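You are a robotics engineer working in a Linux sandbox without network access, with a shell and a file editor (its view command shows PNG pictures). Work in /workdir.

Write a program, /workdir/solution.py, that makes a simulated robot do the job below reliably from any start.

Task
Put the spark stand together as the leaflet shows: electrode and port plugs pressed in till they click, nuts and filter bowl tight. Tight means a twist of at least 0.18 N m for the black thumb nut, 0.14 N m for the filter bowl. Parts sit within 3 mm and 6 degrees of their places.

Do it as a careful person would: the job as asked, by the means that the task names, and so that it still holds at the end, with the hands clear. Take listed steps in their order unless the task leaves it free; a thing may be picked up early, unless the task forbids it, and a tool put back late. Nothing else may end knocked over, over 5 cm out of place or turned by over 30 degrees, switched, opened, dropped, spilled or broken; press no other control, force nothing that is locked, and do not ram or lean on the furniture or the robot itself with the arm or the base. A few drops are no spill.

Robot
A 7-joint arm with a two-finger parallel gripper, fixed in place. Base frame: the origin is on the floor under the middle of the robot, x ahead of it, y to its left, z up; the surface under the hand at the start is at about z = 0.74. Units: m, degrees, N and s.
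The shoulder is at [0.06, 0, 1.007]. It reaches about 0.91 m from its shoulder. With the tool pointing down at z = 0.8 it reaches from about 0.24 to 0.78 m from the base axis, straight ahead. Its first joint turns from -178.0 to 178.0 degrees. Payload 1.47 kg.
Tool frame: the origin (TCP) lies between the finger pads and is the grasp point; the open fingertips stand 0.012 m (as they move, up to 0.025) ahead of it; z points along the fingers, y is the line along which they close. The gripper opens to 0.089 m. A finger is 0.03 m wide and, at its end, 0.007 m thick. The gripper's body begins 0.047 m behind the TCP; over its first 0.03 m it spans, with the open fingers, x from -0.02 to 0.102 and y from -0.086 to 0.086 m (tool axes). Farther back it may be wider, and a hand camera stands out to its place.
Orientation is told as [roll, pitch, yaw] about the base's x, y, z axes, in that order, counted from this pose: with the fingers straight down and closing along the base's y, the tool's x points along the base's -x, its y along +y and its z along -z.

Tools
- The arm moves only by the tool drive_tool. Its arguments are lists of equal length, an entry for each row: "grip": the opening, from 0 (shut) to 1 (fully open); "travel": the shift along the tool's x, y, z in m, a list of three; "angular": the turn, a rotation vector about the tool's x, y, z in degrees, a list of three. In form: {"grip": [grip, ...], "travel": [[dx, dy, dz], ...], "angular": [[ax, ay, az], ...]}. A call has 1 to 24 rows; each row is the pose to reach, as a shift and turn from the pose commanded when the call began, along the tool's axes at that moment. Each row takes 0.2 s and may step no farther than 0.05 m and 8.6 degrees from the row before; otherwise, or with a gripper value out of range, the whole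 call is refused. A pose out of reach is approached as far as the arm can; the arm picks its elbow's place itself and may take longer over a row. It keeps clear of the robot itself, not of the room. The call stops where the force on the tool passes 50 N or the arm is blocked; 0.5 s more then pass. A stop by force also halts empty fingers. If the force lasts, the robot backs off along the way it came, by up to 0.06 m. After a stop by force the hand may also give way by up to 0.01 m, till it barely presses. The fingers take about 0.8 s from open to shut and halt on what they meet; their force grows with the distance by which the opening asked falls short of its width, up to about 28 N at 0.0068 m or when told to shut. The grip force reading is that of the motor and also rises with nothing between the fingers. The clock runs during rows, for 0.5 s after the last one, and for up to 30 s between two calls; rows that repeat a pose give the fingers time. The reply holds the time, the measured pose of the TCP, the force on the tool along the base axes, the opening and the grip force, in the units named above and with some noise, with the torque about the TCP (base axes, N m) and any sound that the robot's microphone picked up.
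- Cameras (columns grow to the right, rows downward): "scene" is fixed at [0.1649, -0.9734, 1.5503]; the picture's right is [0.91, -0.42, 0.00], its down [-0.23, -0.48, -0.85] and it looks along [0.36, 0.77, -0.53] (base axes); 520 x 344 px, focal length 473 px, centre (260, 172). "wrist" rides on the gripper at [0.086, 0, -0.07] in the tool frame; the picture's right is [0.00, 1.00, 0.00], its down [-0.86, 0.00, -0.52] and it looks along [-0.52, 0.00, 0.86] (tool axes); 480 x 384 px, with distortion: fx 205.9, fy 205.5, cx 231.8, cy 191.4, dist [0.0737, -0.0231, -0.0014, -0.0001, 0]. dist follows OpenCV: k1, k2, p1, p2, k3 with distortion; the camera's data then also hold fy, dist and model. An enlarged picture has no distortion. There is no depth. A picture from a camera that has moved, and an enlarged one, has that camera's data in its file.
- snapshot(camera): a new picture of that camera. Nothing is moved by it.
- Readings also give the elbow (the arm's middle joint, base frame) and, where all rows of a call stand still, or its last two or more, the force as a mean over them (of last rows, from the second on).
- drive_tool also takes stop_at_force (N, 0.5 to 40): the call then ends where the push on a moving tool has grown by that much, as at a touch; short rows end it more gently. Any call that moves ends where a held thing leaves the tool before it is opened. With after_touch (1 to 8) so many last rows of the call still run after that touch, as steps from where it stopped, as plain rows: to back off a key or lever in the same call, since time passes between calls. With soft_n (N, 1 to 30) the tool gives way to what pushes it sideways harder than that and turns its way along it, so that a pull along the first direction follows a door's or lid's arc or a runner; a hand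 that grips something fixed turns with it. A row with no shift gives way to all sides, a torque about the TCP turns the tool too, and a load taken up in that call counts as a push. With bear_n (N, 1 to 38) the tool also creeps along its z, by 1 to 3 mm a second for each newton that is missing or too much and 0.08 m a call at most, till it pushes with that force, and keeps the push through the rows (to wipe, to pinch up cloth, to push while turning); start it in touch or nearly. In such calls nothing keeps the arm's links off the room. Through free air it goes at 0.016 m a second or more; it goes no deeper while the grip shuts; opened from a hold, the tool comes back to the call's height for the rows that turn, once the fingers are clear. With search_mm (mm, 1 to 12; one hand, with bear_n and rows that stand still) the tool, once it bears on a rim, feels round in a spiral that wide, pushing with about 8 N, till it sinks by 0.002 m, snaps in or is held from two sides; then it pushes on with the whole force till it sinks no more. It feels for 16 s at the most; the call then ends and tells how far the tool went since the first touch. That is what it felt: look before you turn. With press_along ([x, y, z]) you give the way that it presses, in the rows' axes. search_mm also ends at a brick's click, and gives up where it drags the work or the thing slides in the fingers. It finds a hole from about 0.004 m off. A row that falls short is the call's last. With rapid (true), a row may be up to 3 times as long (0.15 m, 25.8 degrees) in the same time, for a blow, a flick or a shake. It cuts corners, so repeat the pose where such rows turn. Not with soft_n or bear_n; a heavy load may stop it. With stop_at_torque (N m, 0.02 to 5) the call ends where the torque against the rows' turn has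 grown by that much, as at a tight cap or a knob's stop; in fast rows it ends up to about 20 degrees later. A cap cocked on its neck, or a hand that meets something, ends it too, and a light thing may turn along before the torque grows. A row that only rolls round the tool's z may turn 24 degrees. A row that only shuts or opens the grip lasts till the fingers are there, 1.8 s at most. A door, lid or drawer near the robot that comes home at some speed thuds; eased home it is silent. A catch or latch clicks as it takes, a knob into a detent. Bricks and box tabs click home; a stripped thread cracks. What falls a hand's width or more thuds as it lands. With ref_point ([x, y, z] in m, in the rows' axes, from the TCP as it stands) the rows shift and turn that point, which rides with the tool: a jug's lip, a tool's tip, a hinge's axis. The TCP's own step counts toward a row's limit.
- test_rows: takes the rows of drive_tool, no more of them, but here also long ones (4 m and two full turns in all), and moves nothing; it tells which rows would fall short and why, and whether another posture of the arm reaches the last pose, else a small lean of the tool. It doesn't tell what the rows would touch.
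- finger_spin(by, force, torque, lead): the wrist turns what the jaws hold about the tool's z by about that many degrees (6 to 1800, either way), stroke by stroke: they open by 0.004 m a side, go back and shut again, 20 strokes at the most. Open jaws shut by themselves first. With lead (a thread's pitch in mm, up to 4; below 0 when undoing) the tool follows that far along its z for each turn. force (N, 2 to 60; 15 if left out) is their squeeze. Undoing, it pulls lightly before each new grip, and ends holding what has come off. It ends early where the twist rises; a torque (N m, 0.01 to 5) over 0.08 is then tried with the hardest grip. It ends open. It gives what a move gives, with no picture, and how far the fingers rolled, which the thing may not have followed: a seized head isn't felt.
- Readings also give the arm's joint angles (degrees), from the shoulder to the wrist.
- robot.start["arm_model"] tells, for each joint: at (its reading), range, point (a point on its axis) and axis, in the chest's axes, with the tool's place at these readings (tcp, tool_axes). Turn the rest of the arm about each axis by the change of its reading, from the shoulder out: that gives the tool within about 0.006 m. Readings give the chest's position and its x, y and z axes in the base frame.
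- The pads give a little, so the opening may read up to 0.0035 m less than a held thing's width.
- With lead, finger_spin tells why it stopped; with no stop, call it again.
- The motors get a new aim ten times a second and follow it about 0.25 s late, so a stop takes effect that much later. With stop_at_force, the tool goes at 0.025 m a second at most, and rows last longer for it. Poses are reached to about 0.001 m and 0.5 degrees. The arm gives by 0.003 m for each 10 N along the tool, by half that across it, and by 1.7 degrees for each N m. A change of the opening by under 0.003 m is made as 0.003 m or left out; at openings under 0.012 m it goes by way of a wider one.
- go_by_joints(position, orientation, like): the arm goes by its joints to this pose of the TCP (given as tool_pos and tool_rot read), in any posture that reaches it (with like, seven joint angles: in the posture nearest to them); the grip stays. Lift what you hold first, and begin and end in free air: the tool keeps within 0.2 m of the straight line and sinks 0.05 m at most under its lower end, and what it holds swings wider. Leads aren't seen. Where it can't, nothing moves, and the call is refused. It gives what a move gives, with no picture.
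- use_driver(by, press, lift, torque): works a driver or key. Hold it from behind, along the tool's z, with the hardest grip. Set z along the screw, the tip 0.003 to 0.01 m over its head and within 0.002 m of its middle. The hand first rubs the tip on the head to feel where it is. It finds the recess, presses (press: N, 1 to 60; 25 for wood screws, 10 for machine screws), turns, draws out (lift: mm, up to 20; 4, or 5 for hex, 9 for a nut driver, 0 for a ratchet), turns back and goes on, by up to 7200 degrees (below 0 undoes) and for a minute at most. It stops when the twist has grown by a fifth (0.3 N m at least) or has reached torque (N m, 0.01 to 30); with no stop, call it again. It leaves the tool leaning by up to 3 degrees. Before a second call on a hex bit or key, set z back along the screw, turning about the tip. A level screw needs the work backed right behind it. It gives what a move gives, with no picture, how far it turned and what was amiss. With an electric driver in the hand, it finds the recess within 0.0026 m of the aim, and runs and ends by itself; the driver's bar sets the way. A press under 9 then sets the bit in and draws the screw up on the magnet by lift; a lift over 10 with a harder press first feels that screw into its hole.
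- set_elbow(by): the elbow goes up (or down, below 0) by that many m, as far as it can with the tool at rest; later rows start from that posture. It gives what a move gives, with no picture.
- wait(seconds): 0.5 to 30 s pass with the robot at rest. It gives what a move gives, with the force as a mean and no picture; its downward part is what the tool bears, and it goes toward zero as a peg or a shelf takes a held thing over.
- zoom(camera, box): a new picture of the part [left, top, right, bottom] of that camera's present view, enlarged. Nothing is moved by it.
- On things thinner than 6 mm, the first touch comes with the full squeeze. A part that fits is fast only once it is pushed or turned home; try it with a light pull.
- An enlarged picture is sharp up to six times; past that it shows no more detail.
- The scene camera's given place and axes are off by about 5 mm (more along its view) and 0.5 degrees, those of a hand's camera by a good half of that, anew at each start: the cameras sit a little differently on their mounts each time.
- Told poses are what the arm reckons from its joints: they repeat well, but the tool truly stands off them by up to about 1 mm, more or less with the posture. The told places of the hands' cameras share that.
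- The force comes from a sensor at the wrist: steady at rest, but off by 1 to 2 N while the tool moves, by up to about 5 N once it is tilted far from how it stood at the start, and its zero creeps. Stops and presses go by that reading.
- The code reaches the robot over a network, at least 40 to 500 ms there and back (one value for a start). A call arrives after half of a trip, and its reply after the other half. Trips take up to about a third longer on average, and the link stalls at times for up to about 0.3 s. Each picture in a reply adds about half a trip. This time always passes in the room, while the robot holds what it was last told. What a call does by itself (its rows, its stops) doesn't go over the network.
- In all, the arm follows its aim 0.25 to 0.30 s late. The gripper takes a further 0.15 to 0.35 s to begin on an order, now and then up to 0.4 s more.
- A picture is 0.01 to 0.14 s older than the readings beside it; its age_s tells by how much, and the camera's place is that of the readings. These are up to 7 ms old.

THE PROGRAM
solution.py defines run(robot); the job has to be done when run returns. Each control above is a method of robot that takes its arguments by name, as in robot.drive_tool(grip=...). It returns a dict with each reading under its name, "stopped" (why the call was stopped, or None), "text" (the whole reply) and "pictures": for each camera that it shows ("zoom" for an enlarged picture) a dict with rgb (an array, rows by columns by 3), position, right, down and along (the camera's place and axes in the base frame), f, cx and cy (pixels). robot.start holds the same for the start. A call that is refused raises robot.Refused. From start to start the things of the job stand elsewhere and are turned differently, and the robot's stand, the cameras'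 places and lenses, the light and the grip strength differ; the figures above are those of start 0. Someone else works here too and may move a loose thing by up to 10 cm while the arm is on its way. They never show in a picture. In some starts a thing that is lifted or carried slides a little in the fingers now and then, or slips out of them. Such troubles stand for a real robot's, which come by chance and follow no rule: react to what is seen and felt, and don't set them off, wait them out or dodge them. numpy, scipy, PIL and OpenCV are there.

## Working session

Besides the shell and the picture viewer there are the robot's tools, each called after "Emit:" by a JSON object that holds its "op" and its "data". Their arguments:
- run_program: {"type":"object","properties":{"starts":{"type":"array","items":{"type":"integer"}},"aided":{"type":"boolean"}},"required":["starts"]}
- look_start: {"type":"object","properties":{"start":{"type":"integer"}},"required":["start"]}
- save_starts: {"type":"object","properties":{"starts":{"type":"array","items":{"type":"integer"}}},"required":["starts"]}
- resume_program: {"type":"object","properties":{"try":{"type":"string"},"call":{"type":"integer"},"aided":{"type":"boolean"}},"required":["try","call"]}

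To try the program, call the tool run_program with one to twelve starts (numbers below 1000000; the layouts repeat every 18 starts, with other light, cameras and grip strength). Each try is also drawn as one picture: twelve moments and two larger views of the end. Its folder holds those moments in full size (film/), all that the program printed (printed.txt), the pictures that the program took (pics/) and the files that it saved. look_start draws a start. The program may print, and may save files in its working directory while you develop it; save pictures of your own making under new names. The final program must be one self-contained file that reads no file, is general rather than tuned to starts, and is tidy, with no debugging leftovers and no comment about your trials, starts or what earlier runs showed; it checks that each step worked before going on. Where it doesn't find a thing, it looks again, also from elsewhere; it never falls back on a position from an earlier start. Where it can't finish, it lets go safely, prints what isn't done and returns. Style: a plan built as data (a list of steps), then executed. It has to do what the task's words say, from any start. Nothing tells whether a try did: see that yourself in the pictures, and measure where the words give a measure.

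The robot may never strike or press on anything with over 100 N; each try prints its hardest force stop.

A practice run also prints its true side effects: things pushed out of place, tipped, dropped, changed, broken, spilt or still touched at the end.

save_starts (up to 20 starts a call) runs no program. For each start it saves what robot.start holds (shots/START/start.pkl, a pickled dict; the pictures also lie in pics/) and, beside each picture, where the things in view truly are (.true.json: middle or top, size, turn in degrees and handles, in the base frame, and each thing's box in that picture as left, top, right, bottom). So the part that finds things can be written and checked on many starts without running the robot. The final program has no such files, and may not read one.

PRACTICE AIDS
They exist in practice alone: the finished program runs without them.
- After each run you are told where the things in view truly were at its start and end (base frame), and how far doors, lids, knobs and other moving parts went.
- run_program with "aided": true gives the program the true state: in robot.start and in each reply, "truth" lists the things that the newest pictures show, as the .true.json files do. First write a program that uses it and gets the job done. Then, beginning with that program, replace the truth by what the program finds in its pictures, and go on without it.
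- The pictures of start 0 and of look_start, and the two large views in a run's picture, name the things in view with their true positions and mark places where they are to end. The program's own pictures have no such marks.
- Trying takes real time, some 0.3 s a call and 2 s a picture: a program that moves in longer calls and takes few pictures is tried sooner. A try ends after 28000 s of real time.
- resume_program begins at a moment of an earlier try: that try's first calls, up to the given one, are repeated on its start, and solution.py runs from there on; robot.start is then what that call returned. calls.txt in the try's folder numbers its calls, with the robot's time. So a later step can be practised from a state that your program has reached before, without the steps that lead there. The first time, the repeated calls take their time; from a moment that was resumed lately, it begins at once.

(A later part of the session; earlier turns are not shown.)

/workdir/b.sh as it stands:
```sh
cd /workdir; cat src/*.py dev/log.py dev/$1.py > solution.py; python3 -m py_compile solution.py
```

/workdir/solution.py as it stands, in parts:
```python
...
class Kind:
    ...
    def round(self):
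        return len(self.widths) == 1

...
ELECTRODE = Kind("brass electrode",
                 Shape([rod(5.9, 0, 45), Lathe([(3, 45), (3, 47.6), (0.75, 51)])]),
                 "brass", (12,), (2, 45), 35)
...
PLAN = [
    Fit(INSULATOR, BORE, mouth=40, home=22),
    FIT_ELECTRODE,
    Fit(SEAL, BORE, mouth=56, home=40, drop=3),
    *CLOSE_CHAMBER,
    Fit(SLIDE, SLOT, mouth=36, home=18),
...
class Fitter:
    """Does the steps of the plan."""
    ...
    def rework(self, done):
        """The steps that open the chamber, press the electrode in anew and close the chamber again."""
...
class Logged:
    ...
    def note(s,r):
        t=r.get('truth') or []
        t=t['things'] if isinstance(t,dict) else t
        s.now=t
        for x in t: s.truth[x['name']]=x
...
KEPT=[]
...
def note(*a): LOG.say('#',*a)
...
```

```bash
cd /workdir; cat src/10_geom.py src/30_views.py
```

```text
# ---------------------------------------------------------------------------
# Geometry. All lengths are mm, all angles degrees; poses are 4 x 4 matrices.
# ---------------------------------------------------------------------------

X, Y, Z = np.eye(3)
TOOL_DOWN = np.diag([-1.0, 1.0, -1.0])


def unit(v):
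    v = np.asarray(v, float)
    return v / np.maximum(np.linalg.norm(v, axis=-1, keepdims=True), 1e-12)


def norm(v):
    return float(np.linalg.norm(v))


def turn(vector):
    """Rotation matrix of a rotation vector."""
    return cv2.Rodrigues(np.radians(np.asarray(vector, float)))[0]


def turn_of(matrix):
    """Rotation vector of a rotation matrix."""
    return Rotation.from_matrix(matrix[:3, :3]).as_rotvec(degrees=True)


def pose(at=(0, 0, 0), axes=None):
    result = np.eye(4)
    result[:3, 3] = at
    if axes is not None:
        result[:3, :3] = axes
    return result


def inverse(p):
    return pose(-p[:3, :3].T @ p[:3, 3], p[:3, :3].T)


def carry(p, points):
    return np.asarray(points, float) @ p[:3, :3].T + p[:3, 3]


def shifted(p, by):
    return pose(p[:3, 3] + by, p[:3, :3])


def nudged(p, step):
    """The pose shifted by step[:3] and turned about its own origin by step[3:6]."""
    return pose(p[:3, 3] + step[:3], turn(step[3:6]) @ p[:3, :3])


def heading(degrees):
    return np.array([math.cos(math.radians(degrees)), math.sin(math.radians(degrees)), 0.0])


def bearing(v):
    return math.degrees(math.atan2(v[1], v[0]))


def wrapped(degrees, period=360.0):
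    return (degrees + period / 2) % period - period / 2


def angle_between(a, b):
    return math.degrees(math.acos(np.clip(unit(a) @ unit(b), -1, 1)))


def swing(a, b):
    """The smallest rotation that takes direction a to direction b."""
    axis = np.cross(a, b)
    if norm(axis) < 1e-9:
        axis = np.cross(a, X if abs(unit(a)[0]) < 0.9 else Y)
    return turn(unit(axis) * angle_between(a, b))


def hand_axes(yaw, lean=0.0):
    """Tool axes: fingers down, the camera behind them as seen along yaw; lean lifts the camera."""
    return turn(Z * yaw) @ turn(Y * lean) @ TOOL_DOWN


class Lathe:
    """A turned solid, given by its outline of (radius, height) from bottom to top."""

    def __init__(self, outline, at=(0, 0, 0)):
        self.radii, self.heights = np.array(outline, float).T
        self.at = np.array(at, float)

    def holds(self, points, margin):
        p = points - self.at
        height = p[..., 2]
        radius = np.interp(height, self.heights, self.radii) - margin
        return ((p[..., 0] ** 2 + p[..., 1] ** 2 < radius ** 2)
                & (height > self.heights[0] + margin) & (height < self.heights[-1] - margin))

    def edges(self, eye, spacing):
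        """Points and tangents along the rims and along the outline as seen from the eye."""
        eye = eye - self.at
        rings = list(zip(self.radii, self.heights))
        points, tangents = [], []
        for r, h in rings:
            a = np.linspace(0, 2 * np.pi, max(8, int(6.28 * r / spacing)), endpoint=False)
            points.append(np.c_[r * np.cos(a), r * np.sin(a), np.full(len(a), h)])
            tangents.append(np.c_[-np.sin(a), np.cos(a), np.zeros(len(a))])
        for (r0, h0), (r1, h1) in zip(rings, rings[1:]):
            if h1 - h0 < 2.0:
                continue
            cosine = (r0 + (r1 - r0) * (eye[2] - h0) / (h1 - h0)) / max(norm(eye[:2]), 1e-6)
            if abs(cosine) < 0.95:
                for side in (-1, 1):
                    out = heading(bearing(eye) + side * math.degrees(math.acos(cosine)))
                    line = segment(r0 * out + h0 * Z, r1 * out + h1 * Z, spacing)
                    points.append(line[0])
                    tangents.append(line[1])
        return np.vstack(points) + self.at, np.vstack(tangents)

    def pieces(self):
        """Point sets whose convex hulls together make up the solid."""
        around = np.array([heading(a) for a in range(0, 360, 15)])
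        rings = [self.at + r * around + h * Z for r, h in zip(self.radii, self.heights)]
        return [np.vstack(rings[i:i + 2]) for i in np.flatnonzero(np.diff(self.heights) > 0)]


class Box:
    """A block between two opposite corners; a flat one is a printed label."""

    def __init__(self, low, high):
        self.low, self.high = np.array(low, float), np.array(high, float)

    def holds(self, points, margin):
        return ((points > self.low + margin) & (points < self.high - margin)).all(-1)

    def pieces(self):
        return [np.array(list(itertools.product(*zip(self.low, self.high))))]

    def edges(self, eye, spacing):
        corners = self.pieces()[0]
        flat = self.low[2] == self.high[2]
        lines = [segment(corners[i], corners[i + step], spacing)
                 for i in range(8) for step in (1, 2, 4)
                 if not i & step and not (flat and (step == 1 or i & 1))]
        return np.vstack([line[0] for line in lines]), np.vstack([line[1] for line in lines])

    def skin(self, spacing):
        ticks = [np.linspace(a, b, int((b - a) / spacing) + 2) for a, b in zip(self.low, self.high)]
        grid = np.stack(np.meshgrid(*ticks), -1).reshape(-1, 3)
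        return grid[~self.holds(grid, 1e-6)]


def block(x, y, length, width, bottom, top):
    return Box((x - length / 2, y - width / 2, bottom), (x + length / 2, y + width / 2, top))


def rod(radius, bottom, top, x=0.0, y=0.0):
    return Lathe([(radius, bottom), (radius, top)], (x, y, 0))


def segment(start, end, spacing):
    count = max(1, int(norm(end - start) / spacing))
    share = (np.arange(count)[:, None] + 0.5) / count
    return start + share * (end - start), np.tile(unit(end - start), (count, 1))


class Shape:
    """Solids less holes; the first solid bears the colour. Plain solids have no edges to look for."""

    def __init__(self, solids, holes=(), plain=()):
        self.solids, self.holes, self.plain = list(solids), list(holes), list(plain)
        self.pieces = [piece for s in self.solids + self.plain for piece in s.pieces()]
        self.painted = self.solids[0].pieces()
        self.points = np.vstack(self.pieces)
        self.middle = (self.points.min(0) + self.points.max(0)) / 2
        self.reach = float(np.linalg.norm(self.points - self.middle, axis=1).max())

    def holds(self, points, margin=0.0):
        inside = np.any([s.holds(points, margin) for s in self.solids + self.plain], 0)
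        for hole in self.holes:
            inside &= ~hole.holds(points, -abs(margin))
        return inside

    def edges(self, eye, spacing):
        """The edge points that the eye sees, with their tangents."""
        found = [s.edges(eye, spacing) for s in self.solids + self.holes]
        points, tangents = np.vstack([f[0] for f in found]), np.vstack([f[1] for f in found])
        steps = np.r_[0.0, 0.5, 1.0, 1.5, np.arange(2.0, min(2 * self.reach, 120.0), 2.0)]
        rays = points[:, None] + unit(eye - points)[:, None] * steps[:, None]
        seen = ~self.holds(rays, 0.12).any(1)
        return points[seen], tangents[seen]
# ---------------------------------------------------------------------------
# Pictures, and fitting known shapes to them.
# ---------------------------------------------------------------------------

ANY = (-9, -8, 8, 9)
TABLE_TINT = (-0.19, -0.01, 5.0)
COLOURS = {     # redness, blueness and lightness (logarithms), each as: none, full, full, none
    "table": ((-0.36, -0.27, -0.14, -0.08), (-0.14, -0.07, 0.07, 0.14), (3.9, 4.3, 5.3, 5.5)),
    "wood": ((0.02, 0.07, 0.17, 0.25), (-0.22, -0.15, -0.03, 0.02), ANY),
    "olive": ((-0.13, -0.07, 0.04, 0.09), (-0.42, -0.32, -0.14, -0.09), ANY),
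    "copper": ((0.24, 0.42, 0.8, 0.95), (-0.8, -0.62, -0.2, -0.08), ANY),
    "brass": ((0.03, 0.12, 0.32, 0.42), (-1.2, -1.0, -0.5, -0.3), ANY),
    "yellow": ((-0.3, -0.15, 0.3, 0.45), (-9, -8, -0.95, -0.55), ANY),
    "green": ((-9, -8, -0.55, -0.3), (-9, -8, -0.18, -0.04), ANY),
    "blue": ((-9, -8, -0.3, -0.1), (0.12, 0.28, 8, 9), ANY),
    "red": ((0.22, 0.5, 8, 9), (-0.25, -0.1, 8, 9), ANY),
    "white": ((-0.12, -0.05, 0.05, 0.1), (-0.22, -0.13, 0.08, 0.16), (4.55, 5.05, 8, 9)),
    "black": ((-0.14, -0.06, 0.18, 0.28), (-0.2, -0.12, 0.18, 0.28), (-9, -8, 4.2, 4.7)),
}


def tints(rgb):
    """Redness, blueness and lightness of each pixel."""
    level = np.log(cv2.GaussianBlur(rgb.astype(np.float32), (0, 0), 1.0) + 12)
    return np.dstack([level[..., 0] - level[..., 1], level[..., 2] - level[..., 1], level.max(2)])


def colour_cast(rgb):
    """How the light and the camera shift all tints, judged by the table top."""
    tint = tints(rgb).reshape(-1, 3)
    table = (abs(tint - TABLE_TINT) < (0.13, 0.2, 0.8)).all(1)
    return np.median(tint[table], 0) - TABLE_TINT if table.mean() > 0.05 else np.zeros(3)


def told_pose(picture):
    return pose(np.multiply(picture["position"], 1000),
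                squared_up(np.c_[picture["right"], picture["down"], picture["along"]]))


class View:
    """An undistorted picture with its camera. The mount is the camera's error on its bracket."""

    def __init__(self, picture, tool, opening, mount, cast):
        self.rgb = picture["rgb"]
        self.focal = picture["f"]
        self.centre = np.array([picture["cx"], picture["cy"]]) - 0.5
        self.size = np.array(self.rgb.shape[1::-1])
        self.told = told_pose(picture)
        self.tool, self.opening = tool, opening
        self.tint, self.likenesses = tints(self.rgb) - np.float32(cast), {}
        self.smooth = cv2.GaussianBlur(16 * np.sqrt(self.rgb.astype(np.float32) + 8), (0, 0), 0.9)
        self.remount(mount)

    def remount(self, mount):
        self.camera = self.told @ mount
        self.from_world = inverse(self.camera)
        self.eye = self.camera[:3, 3]
        fingers = [box.pieces()[0] for box in finger_boxes(self.opening)]
        reach = 2 * round(self.focal / 70) + 1
        self.hand = cv2.dilate(self.silhouette(fingers, self.from_world @ self.tool), np.ones((reach, reach)))

    def likeness(self, colour):
        """How much each pixel is of the colour, from 0 to 1."""
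        if colour not in self.likenesses:
            shares = [np.interp(self.tint[..., i], ramp, (0, 1, 1, 0)) for i, ramp in enumerate(COLOURS[colour])]
            self.likenesses[colour] = np.min(shares, 0).astype(np.float32)
        return self.likenesses[colour]

    def crisp(self):
        """How much each pixel is on a sharp edge, as those of shadows are not."""
        slopes = [cv2.Sobel(self.smooth, -1, *order) / 8 for order in ((1, 0), (0, 1))]
        steepness = np.sqrt((slopes[0] ** 2 + slopes[1] ** 2).sum(2))
        return ((steepness - cv2.GaussianBlur(steepness, (0, 0), 3) - 0.7) / 3).clip(0, 1)

    def overhead(self, colours, grid):
        """How much the spots of a grid in the room are of these colours, and which of them are seen."""
        pixels = self.project(grid).astype(np.float32)
        seen = self.shows(pixels) & (look_up(self.hand, pixels) == 0)
        image = np.max([self.likeness(colour) for colour in colours], 0)
        return cv2.remap(image, pixels, None, cv2.INTER_LINEAR) * seen, seen

    def pixels(self, points):
        """Pixels of points that are given in the camera's own frame."""
        return points[..., :2] / np.maximum(points[..., 2:], 1.0) * self.focal + self.centre

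    def project(self, points):
        return self.pixels(carry(self.from_world, points))

    def ground(self, pixels, height):
        """Where the rays through the pixels meet a level plane."""
        pixels = np.asarray(pixels, float)
        rays = np.concatenate([(pixels - self.centre) / self.focal, np.ones((*pixels.shape[:-1], 1))], -1)
        rays = rays @ self.camera[:3, :3].T
        return self.eye + rays * (height - self.eye[2]) / np.minimum(rays[..., 2:], -1e-3)

    def shows(self, pixels, border=3):
        return ((pixels >= border) & (pixels < self.size - 1 - border)).all(-1)

    def silhouette(self, pieces, seen_from, into=None):
        """Mask of convex pieces whose pose in the camera's frame is given."""
        mask = np.zeros(self.rgb.shape[:2], np.uint8) if into is None else into
        for piece in pieces:
            points = carry(seen_from, piece)
            if points[:, 2].min() > 5:
                hull = cv2.convexHull(np.rint(self.pixels(points).clip(-8000, 8000) * 4).astype(np.int32))
                cv2.fillConvexPoly(mask, hull, 1, shift=2)
        return mask

    def profiles(self, image, pixels, normals, offsets):
        """The image along each normal, averaged a little along the edge."""
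        along = normals[:, ::-1] * (-1, 1)
        total = 0
        for aside in (-2, 0, 2):
            spots = (pixels + aside * along)[:, None] + normals[:, None] * offsets[:, None]
            total = total + cv2.remap(image, spots.astype(np.float32), None, cv2.INTER_LINEAR,
                                      borderMode=cv2.BORDER_REPLICATE)
        return total / 3

    def find_edges(self, pixels, normals, window):
        """Offsets to the likeliest picture edge along each normal, and how sure each is."""
        offsets = np.arange(-window - 1, window + 1.01, 0.5)
        profile = self.profiles(self.smooth, pixels, normals, offsets)
        contrast = np.linalg.norm(profile[:, 2:] - profile[:, :-2], axis=-1)
        offset, strength = nearest_peak(contrast, offsets[1:-1], window, 12)
        return offset, ((strength - 1.5) / 5).clip(0, 1)

    def find_outline(self, colour, pixels, normals, window, depth):
        """Offsets along each outward normal to where the colour ends, and how sure each is."""
        depth = max(2, round(depth))
        offsets = np.arange(-round(window) - depth, round(window) + depth + 1.0)
        running = np.cumsum(self.profiles(self.likeness(colour), pixels, normals, offsets), 1) / depth
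        inside, outside = (running[:, depth:-depth] - running[:, :-2 * depth],
                           running[:, 2 * depth:] - running[:, depth:-depth])
        crisp = self.profiles(self.crisp, pixels, normals, offsets[depth:-depth] + 0.5)
        offset, strength = nearest_peak((inside - 0.7 * outside) * (crisp + 0.1), offsets[depth:-depth] + 0.5,
                                        window, 0.5)
        return offset, ((strength - 0.05) / 0.3).clip(0, 1)


def nearest_peak(curves, offsets, window, enough):
    """Place and height of each curve's best peak, with a liking for the middle."""
    inner = curves[:, 1:-1]
    peaks = (inner >= curves[:, :-2]) & (inner > curves[:, 2:])
    merit = np.where(peaks, np.minimum(inner, enough) * np.exp(-1.4 * (offsets[1:-1] / window) ** 2), 0)
    rows, best = np.arange(len(curves)), merit.argmax(1) + 1
    before, peak, after = (curves[rows, best + k] for k in (-1, 0, 1))
    between_samples = (0.5 * (before - after) / np.minimum(before - 2 * peak + after, -1e-6)).clip(-1, 1)
    return offsets[best] + between_samples * (offsets[1] - offsets[0]), np.where(merit.max(1) > 0, peak, 0)


@dataclass
class Sight:
    """One shape in one view. From a vector of unknowns, locate gives its pose and the camera's."""

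    shape: Shape
    view: View
    locate: object
    cover: object = None        # relief of what may stand in front of it
    blocked: object = None      # mask of pixels that show something nearer

    def seen_from(self, unknowns):
        place, camera = self.locate(unknowns)
        return inverse(camera) @ place

    def samples(self, unknowns):
        """Its visible edge points, their pixels, their normals in the picture, and pixels per mm."""
        place, camera = self.locate(unknowns)
        seen_from, eye = inverse(camera) @ place, carry(inverse(place), camera[:3, 3])
        scale = self.view.focal / max(carry(seen_from, self.shape.middle)[2], 20.0)
        points, tangents = self.shape.edges(eye, max(1.0, 4 / scale, self.shape.reach / 50))
        pixels = self.view.pixels(carry(seen_from, points))
        along = self.view.pixels(carry(seen_from, points + 0.1 * tangents)) - pixels
        keep = self.view.shows(pixels) & (np.linalg.norm(along, axis=1) > 0.025 * scale)
        keep[keep] = look_up(self.view.hand, pixels[keep]) == 0
        if self.blocked is not None:
            keep[keep] = look_up(self.blocked, pixels[keep]) == 0
        if self.cover is not None:
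            keep &= ~self.cover.hides(carry(place, points), camera[:3, 3])
        return points[keep], pixels[keep], unit(along[keep])[:, ::-1] * (-1, 1), scale

    def matches(self, unknowns, window, colour=None):
        """Edge points with the picture's edges (or the colour's outline) that go with them."""
        points, pixels, normals, scale = self.samples(unknowns)
        if colour and len(points):
            mask = self.view.silhouette(self.shape.painted, self.seen_from(unknowns))
            side = (look_up(mask, pixels - 2 * normals).astype(int) - look_up(mask, pixels + 2 * normals))
            points, pixels, normals = points[side != 0], pixels[side != 0], (normals * side[:, None])[side != 0]
        if not len(points):
            return None
        if colour:
            offsets, weights = self.view.find_outline(colour, pixels, normals, max(window * scale, 3), 2 * scale)
        else:
            offsets, weights = self.view.find_edges(pixels, normals, max(window * scale, 1.5))
        return points, pixels, normals / scale, offsets / scale, weights

    def support(self, unknowns):
        """The share of its edges that the picture bears out."""
        _, pixels, normals, scale = self.samples(unknowns)
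        if len(pixels) < 12:
            return 0.0
        offsets, weights = self.view.find_edges(pixels, normals, max(0.8 * scale, 2.0))
        return float(np.mean(weights * np.exp(-0.5 * (offsets / max(0.3 * scale, 0.7)) ** 2)))


def look_up(image, pixels):
    cells = np.rint(pixels.clip(-1e4, 1e4)).astype(int)
    return image[cells[..., 1].clip(0, image.shape[0] - 1), cells[..., 0].clip(0, image.shape[1] - 1)]


def fit(sights, spread, windows, colour=None, start=None):
    """The unknowns that lay the shapes best on the pictures; spread is how far each may be from 0."""
    prior = 1 / np.asarray(spread, float) ** 2
    unknowns = np.zeros(len(prior)) if start is None else np.array(start, float)
    for window in windows:
        slopes, gaps, weights = [], [], []
        for sight in sights:
            matched = sight.matches(unknowns, window, colour)
            if matched:
                points, pixels, normals, offsets, sureness = matched
                moved = np.array([sight.view.pixels(carry(sight.seen_from(unknowns + 0.01 * step), points))
                                  for step in np.eye(len(prior))])
                slopes.append(((moved - pixels) * normals).sum(-1).T / 0.01)
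                gaps.append(offsets)
                weights.append(sureness)
        if not slopes:
            break
        slope, gap, weight = np.vstack(slopes), np.concatenate(gaps), np.concatenate(weights)
        change = np.zeros(len(prior))
        for leeway in (1.0, 0.6, 0.4, 0.35, 0.35):
            trust = weight / (1 + ((slope @ change - gap) / (leeway * window)) ** 2) / (0.3 + window) ** 2
            change = np.linalg.solve(slope.T @ (slope * trust[:, None]) + np.diag(prior),
                                     slope.T @ (trust * gap) - prior * unknowns)
        unknowns = unknowns + change
    return unknowns
```

```bash
cd /workdir; cat src/40_finding.py; grep -h -o "'heard': '[^']*'" runs/040_*/log.txt runs/032_*/log.txt | sort | uniq -c
```

```text
# ---------------------------------------------------------------------------
# Finding things in pictures.
# ---------------------------------------------------------------------------

def level_grid(centre, half, cell, height):
    ticks = np.arange(-half, half + cell / 2, cell)
    x, y = np.meshgrid(centre[0] + ticks, centre[1] + ticks)
    return np.dstack([x, y, np.full(x.shape, height)])


def find_slabs(view, colours, size, height, count, yaw_step=4):
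    """The likeliest places of a level rectangle of these colours, as (score, pose on the table)."""
    cell, rim = 4.0, 12.0
    grid = level_grid(view.eye, 620, cell, TABLE_HEIGHT + height)
    picture, _ = view.overhead(colours, grid)
    offsets = level_grid((0, 0), cell * math.ceil((norm(size) / 2 + rim) / cell), cell, 0)
    scores = []
    for yaw in range(0, 180, yaw_step):
        beyond = (abs(offsets @ turn(Z * yaw))[..., :2] - np.divide(size, 2)).max(-1)
        inside, around = (-beyond / cell + 0.5).clip(0, 1), (beyond > cell / 2) & (beyond < rim)
        kernel = (inside / inside.sum() - around / around.sum()).astype(np.float32)
        scores.append(cv2.filter2D(picture, -1, kernel, borderType=cv2.BORDER_CONSTANT))
    best, yaws, found = np.max(scores, 0), np.argmax(scores, 0) * yaw_step, []
    for _ in range(count):
        at = np.unravel_index(best.argmax(), best.shape)
        found.append((float(best[at]), pose(grid[at] - Z * height, turn(Z * yaws[at]))))
        best[np.linalg.norm(grid - grid[at], axis=-1) < min(size)] = 0
    return found


def slid(place, unknowns):
    """A pose shifted by three unknowns and turned about the vertical by the fourth."""
    return nudged(place, np.r_[unknowns[:3], 0, 0, unknowns[3]])


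def fit_standing(shape, place, views, windows, spread=(15, 15, 0.7, 5), **hindrances):
    """Fits a thing that stands on the table; gives its pose and how well the pictures bear it out."""
    sights = [Sight(shape, view, lambda u, view=view: (slid(place, u), view.camera), **hindrances)
              for view in views]
    unknowns = fit(sights, spread, windows)
    return slid(place, unknowns), float(np.mean([sight.support(unknowns) for sight in sights]))


def either_way(place):
    return place, place @ pose(axes=turn(Z * 180))


def find_base(view, cover):
    """The pose of the base, or None."""
    slabs = find_slabs(view, ("olive", "copper", "brass"), (250, 140), 16, 3)
    fits = [fit_standing(BASE, place, [view], (8, 5, 3, 2), cover=cover)
            for score, rough in slabs if score > 0.35 for place in either_way(rough)]
    note("slabs", [round(found[1], 2) for found in fits])
    base, support = max(fits, key=lambda found: found[1], default=(None, 0))
    return base if support > 0.4 else None


def find_boards(view, close_up):
    """Shapes and poses of the boards; close_up takes an enlarged picture of a point."""
    boards = []
    for score, rough in find_slabs(view, ("wood",), (190, 230), BOARD_THICKNESS, 2):
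        if score > 0.3:
            views = [view, close_up(rough[:3, 3], 400)]
            starts = [shifted(rough, (x, y, 0)) for x in (-7, 0, 7) for y in (-7, 0, 7)]
            level, _ = max((fit_standing(Shape([BOARD]), start, views, (5, 3, 2)) for start in starts),
                           key=lambda found: found[1])
            choices = [(shape, place) for shape in (CHAMBER_BOARD, ARGON_BOARD) for place in either_way(level)]
            boards.append(max(choices, key=lambda choice: fit_standing(
                Shape(choice[0].solids[1:], choice[0].holes), choice[1], views[1:], (4, 3, 2), (3, 3, 0.5, 1))[1]))
    return boards


def find_leaflet(view):
    """The pose of the leaflet's lower edge, or None."""
    score, rough = find_slabs(view, ("white",), (SHEET_SIZE[0], 8), 6, 1, yaw_step=2)[0]
    return max(either_way(rough), key=lambda place: place[:2, 1] @ place[:2, 3]) if score > 0.35 else None


def calibrate(views, base, cover):
    """The camera's error on its bracket and the pose of the base, from views all round the base."""
    def mount(unknowns):
        return pose(unknowns[4:7], turn(unknowns[7:]))

    sights = [Sight(BASE, view, lambda u, view=view: (slid(base, u), view.told @ mount(u)), cover) for view in views]
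    spread = (15, 15, 0.4, 5, 4, 4, 4, 0.5, 0.5, 0.5)
    rough = fit(sights, spread, (20, 15, 10, 6, 4), "copper")
    unknowns = fit(sights, spread, (4, 3, 2, 1.4, 1, 0.7, 0.5), start=rough)
    return mount(unknowns), slid(base, unknowns), min(sight.support(unknowns) for sight in sights)


@dataclass(eq=False)
class Part:
    """A part where it was seen, and how well the pictures bear that out."""

    kind: Kind
    place: np.ndarray
    merit: float = 0.0

    @property
    def middle(self):
        return carry(self.place, self.kind.shape.middle)

    @property
    def tilt(self):
        return angle_between(self.place[:3, 2], Z)


@functools.lru_cache(maxsize=None)
def attitudes(kind):
    """The ways a part may rest, as rotations."""
    if not kind.round:
        tilts = (0 * Y, 25 * Y, -25 * Y, 30 * X, -30 * X) if kind is PLATE else (0 * Y, 90 * Y, 55 * Y, -55 * Y, 90 * X)
        return [turn(Z * yaw) @ turn(tilt) for tilt in tilts for yaw in range(0, 180, 10)]
    rings = [(0, 360), (28, 45), (58, 24), (90, 20)]
    if not kind.either_end:
        rings += [(122, 24)] if kind is ELECTRODE else [(122, 24), (152, 45), (180, 360)]
    return [turn(Z * yaw) @ turn(Y * tilt) for tilt, step in rings for yaw in range(0, 360, step)]


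def resting(kind, attitude, spot, height):
    """The pose of a part in this attitude, its middle over the spot and its foot at the height."""
    middle, foot = attitude @ kind.shape.middle, (kind.shape.points @ attitude[2]).min()
    return pose((spot[0] - middle[0], spot[1] - middle[1], height - foot), attitude)


class Patch:
    """A reduced cut-out of a view round a point, for trying a part's outline on it."""

    SIZE, SLACK = 96, 14

    def __init__(self, kind, view, point):
        self.kind, self.view = kind, view
        span = max(8, round(4.2 * kind.shape.reach * view.focal / max(carry(view.from_world, point)[2], 20.0)))
        self.corner, self.shrink = np.rint(view.project(point) - span / 2), self.SIZE / span
        shift = np.c_[np.eye(2), -self.corner]
        free = np.float32(1 - view.hand)
        reach = 2 * round(0.9 / self.shrink) + 1
        self.free, self.colour, self.crisp = (
            cv2.resize(cv2.warpAffine(image * free, shift, (span, span)), (self.SIZE, self.SIZE),
                       interpolation=cv2.INTER_AREA)
            for image in (free, view.likeness(kind.colour), cv2.dilate(view.crisp, np.ones((reach, reach)))))

    def masks(self, place):
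        """Masks of the part's body, of a band round it and of its outline."""
        def hull(points):
            pixels = (self.view.project(carry(place, points)) - self.corner + 0.5) * self.shrink - 0.5
            corners = cv2.convexHull(np.rint(pixels.clip(-4000, 4000) * 4).astype(np.int32))
            return cv2.fillConvexPoly(np.zeros((self.SIZE, self.SIZE), np.uint8), corners, 1, shift=2)

        body = np.max([hull(piece) for piece in self.kind.shape.painted], 0)
        band = cv2.dilate(body, np.ones((7, 7))) - body
        if self.kind in (SEAL, CHAMBER_RING):
            mouths = self.kind.shape.holes[0].pieces()
            body &= 1 - (hull(mouths[0][:24]) & hull(mouths[-1][24:]))
        return body, band, body - cv2.erode(body, cv2.getStructuringElement(cv2.MORPH_CROSS, (3, 3)))

    def blend(self, inside, around, outline):
        """Rates a pose from 0 to 1. Shadows are dark too, so black may go on beyond the outline."""
        spill = 0.4 if self.kind.colour == "black" else 1.0
        return np.sqrt(np.maximum(inside - spill * around, 0) * (0.15 + 0.85 * np.maximum(outline, 0)))

    def match(self, place):
        """How well the part's colour fills its outline and stops there."""
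        return float(self.blend(*[(image * mask).sum() / max((self.free * mask).sum(), 0.6 * mask.sum(), 1)
                                  for image, mask in zip((self.colour, self.colour, self.crisp), self.masks(place))]))

    def best_shift(self, place):
        """The part, shifted on the level to where it matches best."""
        scores = self.blend(*[
            cv2.matchTemplate(np.pad(image, self.SLACK), np.float32(mask / max(mask.sum(), 1)), cv2.TM_CCORR)
            for image, mask in zip((self.colour, self.colour, self.crisp), self.masks(place))])
        _, score, _, at = cv2.minMaxLoc(scores)
        middle = carry(place, self.kind.shape.middle)
        pixel = self.view.project(middle) + (np.array(at) - self.SLACK) / self.shrink
        return Part(self.kind, shifted(place, self.view.ground(pixel, middle[2]) - middle), score)


def blobs(kind, view, count):
    """Pixels where a patch of the part's colour and of about its size shows."""
    scale = view.focal / norm(view.ground(view.size / 2, TABLE_HEIGHT + 20) - view.eye)
    radius = scale * min(kind.shape.reach, max(kind.widths) / 2 + 4)
    shrink = min(1.0, 6 / radius)
    image = cv2.resize(view.likeness(kind.colour) * (1 - view.hand), None, fx=shrink, fy=shrink,
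                       interpolation=cv2.INTER_AREA)
    radius *= shrink
    contrast = cv2.GaussianBlur(image, (0, 0), 0.55 * radius) - 0.7 * cv2.GaussianBlur(image, (0, 0), 1.5 * radius)
    rows, columns = np.nonzero((contrast > 0.08) & (contrast >= cv2.dilate(contrast, np.ones((7, 7)))))
    order = np.argsort(-contrast[rows, columns])[:count]
    return (np.c_[columns, rows][order] + 0.5) / shrink - 0.5


def guesses(kind, views, pixel, floor):
    """Unlike poses that explain a patch of colour in the first view; the others tell how far off it is."""
    view = views[0]
    for level in np.arange(floor.table + 80, floor.table - 1, -4):
        spot = view.ground(pixel, level + min(kind.height, *kind.widths) / 2 + 3)
        height = floor.level_round(spot)
        if height > level - 2:
            break
    height = min(height, level + 2)
    patch, rated, chosen = Patch(kind, view, spot), [], []
    for attitude in attitudes(kind):
        level = carry(resting(kind, attitude, spot, height), kind.shape.middle)[2]
        rated.append(patch.best_shift(resting(kind, attitude, view.ground(pixel, level), height)))
    for part in sorted(rated, key=lambda part: -part.merit * (1.1 if part.tilt < 1 else 1)):
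        if part.merit > 0.3 and all(attitude_gap(kind, part.place, other.place) > 27 for other in chosen):
            chosen.append(part)
    chosen = [part for part in chosen[:6] if part.merit > 0.75 * chosen[0].merit]
    return [ranged(part, views) for part in chosen] if len(views) > 1 else chosen


def ranged(part, views):
    """The part, moved along the first view's ray to where the other views show it."""
    ray = views[0].eye - part.middle
    places = [shifted(part.place, ray / ray[2] * rise) for rise in np.arange(-22.5, 37, 2.5)]
    merits = np.zeros(len(places))
    for first in range(0, len(places), 8):
        middle = carry(places[min(first + 4, len(places) - 1)], part.kind.shape.middle)
        for patch in [Patch(part.kind, view, middle) for view in views[1:]]:
            merits[first:first + 8] += [patch.match(place) for place in places[first:first + 8]]
    return Part(part.kind, places[merits.argmax()], part.merit) if merits.max() > 0.2 else part


def attitude_gap(kind, a, b):
    """The angle between two attitudes of a part, as far as they can be told apart."""
    gap = angle_between(a[:3, 2], b[:3, 2])
    if kind.either_end or not kind.round:
        gap = min(gap, 180 - gap)
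    return gap if kind.round else max(gap, abs(wrapped(angle_between(a[:3, 0], b[:3, 0]), 180)))


def refined(part, views, cover=None, sway=20.0, rise=4.0, rough=(5, 4, 3, 2)):
    """The part fitted to the pictures: first to the outline of its colour, then to its edges."""
    kind = part.kind
    centred, back = part.place @ pose(kind.shape.middle), pose(-kind.shape.middle)
    sights = [Sight(kind.shape, view, lambda u, view=view: (nudged(centred, u) @ back, view.camera), cover)
              for view in views]
    spread = (6, 6, rise, sway, sway, 10)
    unknowns = fit(sights, spread, (12, 9, 7, *rough) if rough and kind is PLATE else rough, kind.colour)
    unknowns = fit(sights, spread, (1.6, 1.1, 0.8, 0.6), start=unknowns)
    result = Part(kind, nudged(centred, unknowns) @ back)
    result.merit = float(np.mean([
        math.sqrt(Patch(kind, sight.view, result.middle).match(result.place) * sight.support(unknowns))
        for sight in sights]))
    return result


def best_fit(starts, views, cover=None):
    """The best of several guesses after fitting; one that stands flat is preferred."""
    fitted = [refined(part, views, cover) for part in starts]
    for part in list(fitted):
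        if min(part.tilt, 180 - part.tilt) < 17:
            flat = swing(part.place[:3, 2], Z * np.sign(part.place[2, 2])) @ part.place[:3, :3]
            place = pose(part.middle - flat @ part.kind.shape.middle, flat)
            fitted.append(refined(Part(part.kind, place), views, cover, sway=0.001))
    return max(fitted, key=lambda part: part.merit * (1.07 if part.tilt < 0.1 else 1), default=None)


def find_near(expected, views, floor, cover):
    """The best fit of a part near where it is expected, in views that all show that spot."""
    kind, spot, starts = expected.kind, expected.middle, []
    for first, view in enumerate(views):
        for pixel in blobs(kind, view, 4):
            if norm(view.ground(pixel, spot[2]) - spot) < kind.shape.reach + 20:
                starts += guesses(kind, views[first:] + views[:first], pixel, floor)
    found = best_fit([expected] + sorted(starts, key=lambda part: -part.merit)[:14], views, cover)
    if kind is NUT:
        return right_side_up(found, floor)
    return window_down(found, views) if kind is SLIDE else found


def right_side_up(nut, floor):
    """The fitted nut, turned over if need be. Both faces look much alike, but the knurl's height tells."""
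    knurl = np.mean(NUT.waist) * Z
    height = carry(nut.place, knurl)[2] - floor.level_round(nut.middle)
    if (nut.tilt < 17 and height < 7.5) or (nut.tilt > 163 and 8 < height < 18):
        nut.place = nut.place @ pose(2 * knurl, turn(X * 180))
    return nut


def window_down(slide, views):
    """The fitted slide, turned end for end if its window shows at the wrong end."""
    doubts = []
    for view in views:
        eye = carry(inverse(slide.place), view.eye)
        if abs(unit(eye - SLIDE.shape.middle)[0]) > 0.35:
            ends = [(np.sign(eye[0]) * 4, 0, height) for height in (SLIDE_WINDOW, SLIDE.height - SLIDE_WINDOW)]
            lower, upper = look_up(view.likeness(SLIDE.colour), view.project(carry(slide.place, ends)))
            doubts.append(lower - upper)
    if doubts and np.mean(doubts) > 0.4:
        slide.place = slide.place @ pose(SLIDE.height * Z, turn(X * 180))
    return slide


def in_fingers(kind, held, view, cover):
    """The pose in the tool's frame of a part that was held so, but may have slid."""
    centred, back = held @ pose(kind.shape.middle), pose(-kind.shape.middle)
    sight = Sight(kind.shape, view, lambda u: (view.tool @ nudged(centred, u) @ back, view.camera), cover)
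    fine, free = (1.6, 1.1, 0.8, 0.5), (6, 0.2, 8, 0.3, 10, 0.3)
    firm = fit([sight], (0.6, 0.2, 0.3, 0.2, 0.2, 0.2), fine)
    down = unit(view.tool[2, :3] * (-1, 0, -1))
    starts = [np.r_[down * drop, 0, twist, 0] for drop in (0, 5, 10) for twist in (0, 12, -12)]
    starts += [fit([sight], free, (7, 5, 3, 2), kind.colour, start) for start in starts[::3]]
    loose = max((fit([sight], free, (4, 3, 2, *fine), start=start) for start in starts), key=sight.support)
    has_slid = norm(loose[:3]) > 2 or abs(loose[4]) > 3.5
    best = loose if has_slid and sight.support(loose) > 1.1 * sight.support(firm) + 0.05 else firm
    note("held", firm[:3].round(1), round(sight.support(firm), 2), loose[[0, 1, 2, 4]].round(1), round(sight.support(loose), 2), "SLID" * (best is loose))
    return nudged(centred, best) @ back
      5 'heard': 'pop'
     44 'heard': 'snap'
      1 'heard': 'thud'
```

```bash
cd /workdir; for r in 032 040; do ls -ld --time-style=full-iso runs/${r}_* | awk '{print $7,$9}' | cut -c1-8,19-; done; for d in runs/040_*; do tail -1 $d/log.txt; done
cat > dev/x11.py <<'EOF'
_tighten=Fitter.tighten; FORCED=[]
def forcing(): return round(LOG.start['joint angles'][1]*10)%3==0
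def tighten(self,step):
    _tighten(self,step)
    if len(step.fits)==2 and not FORCED and forcing(): FORCED.append(1); self.arm.heard+='pop'; note('FORCED')
Fitter.tighten=tighten
_press=Fitter.press_home
def press(self,step,part):
    if FORCED and step.kind is ELECTRODE: self.arm.heard+='snap'
    _press(self,step,part)
Fitter.press_home=press
_run=run
def run(robot):
    global LOG
    LOG=Logged(robot)
    if forcing(): del PLAN[8:]
    import builtins
    def quiet(*a):
        if 'Done:' not in str(a[0]): builtins.print(*a)
    globals()['print']=lambda *a,**k: builtins.print(*a,**k) if k else quiet(*a)
    try: _run(LOG)
    except Exception: print(traceback.format_exc()[-300:]); note(traceback.format_exc())
    note('END',LOG.last['clock'],round(time.process_time()))
    pickle.dump(KEPT,open('kept.pkl','wb'))
EOF
sh b.sh x11; python3 - <<'EOF'
import solution as s
print([str(p) for p in s.PLAN[:8]]); print([str(p) for p in s.rework(s.PLAN[:8])])
EOF
python3 -m pyflakes solution.py 2>&1 | head; ls shots | tr '\n' ' '
```

```text
19:54:37 runs/032_start36
20:22:07 runs/032_start37
19:59:02 runs/032_start39
19:47:00 runs/032_start43
20:29:25 runs/032_start45
19:50:38 runs/032_start46
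20:54:01 runs/032_start47
20:14:05 runs/032_start48
02:27:27 runs/040_start36
03:41:50 runs/040_start37
03:39:10 runs/040_start50
02:36:37 runs/040_start51
03:45:11 runs/040_start52
02:28:45 runs/040_start53
03:29:11 runs/040_start54
03:35:07 runs/040_start55
02:26:23 runs/040_start56
02:37:31 runs/040_start57
# END 1589.3 99
# END 4128.5 1408
# END 4224.4 1387
# END 1830.5 197
# END 4508.9 1243
# END 1622.3 103
# END 3880.7 1388
# END 4043.0 1322
# END 1552.1 89
# END 1935.1 171
['fit the ceramic insulator', 'fit the brass electrode', 'fit the sealing ring', 'fit the copper chamber ring', 'fit the sample table plate', 'fit the black thumb nut', 'fit the black thumb nut', 'tighten the black thumb nuts']
['take off the black thumb nut', 'take off the black thumb nut', 'take off the sample table plate', 'take off the copper chamber ring', 'press the brass electrode home again', 'fit the copper chamber ring', 'fit the sample table plate', 'fit the black thumb nut', 'fit the black thumb nut', 'tighten the black thumb nuts']
python3.13: No module named pyflakes
0 1 10 11 12 13 14 15 16 17 2 3 4 5 6 7 8 9 
```

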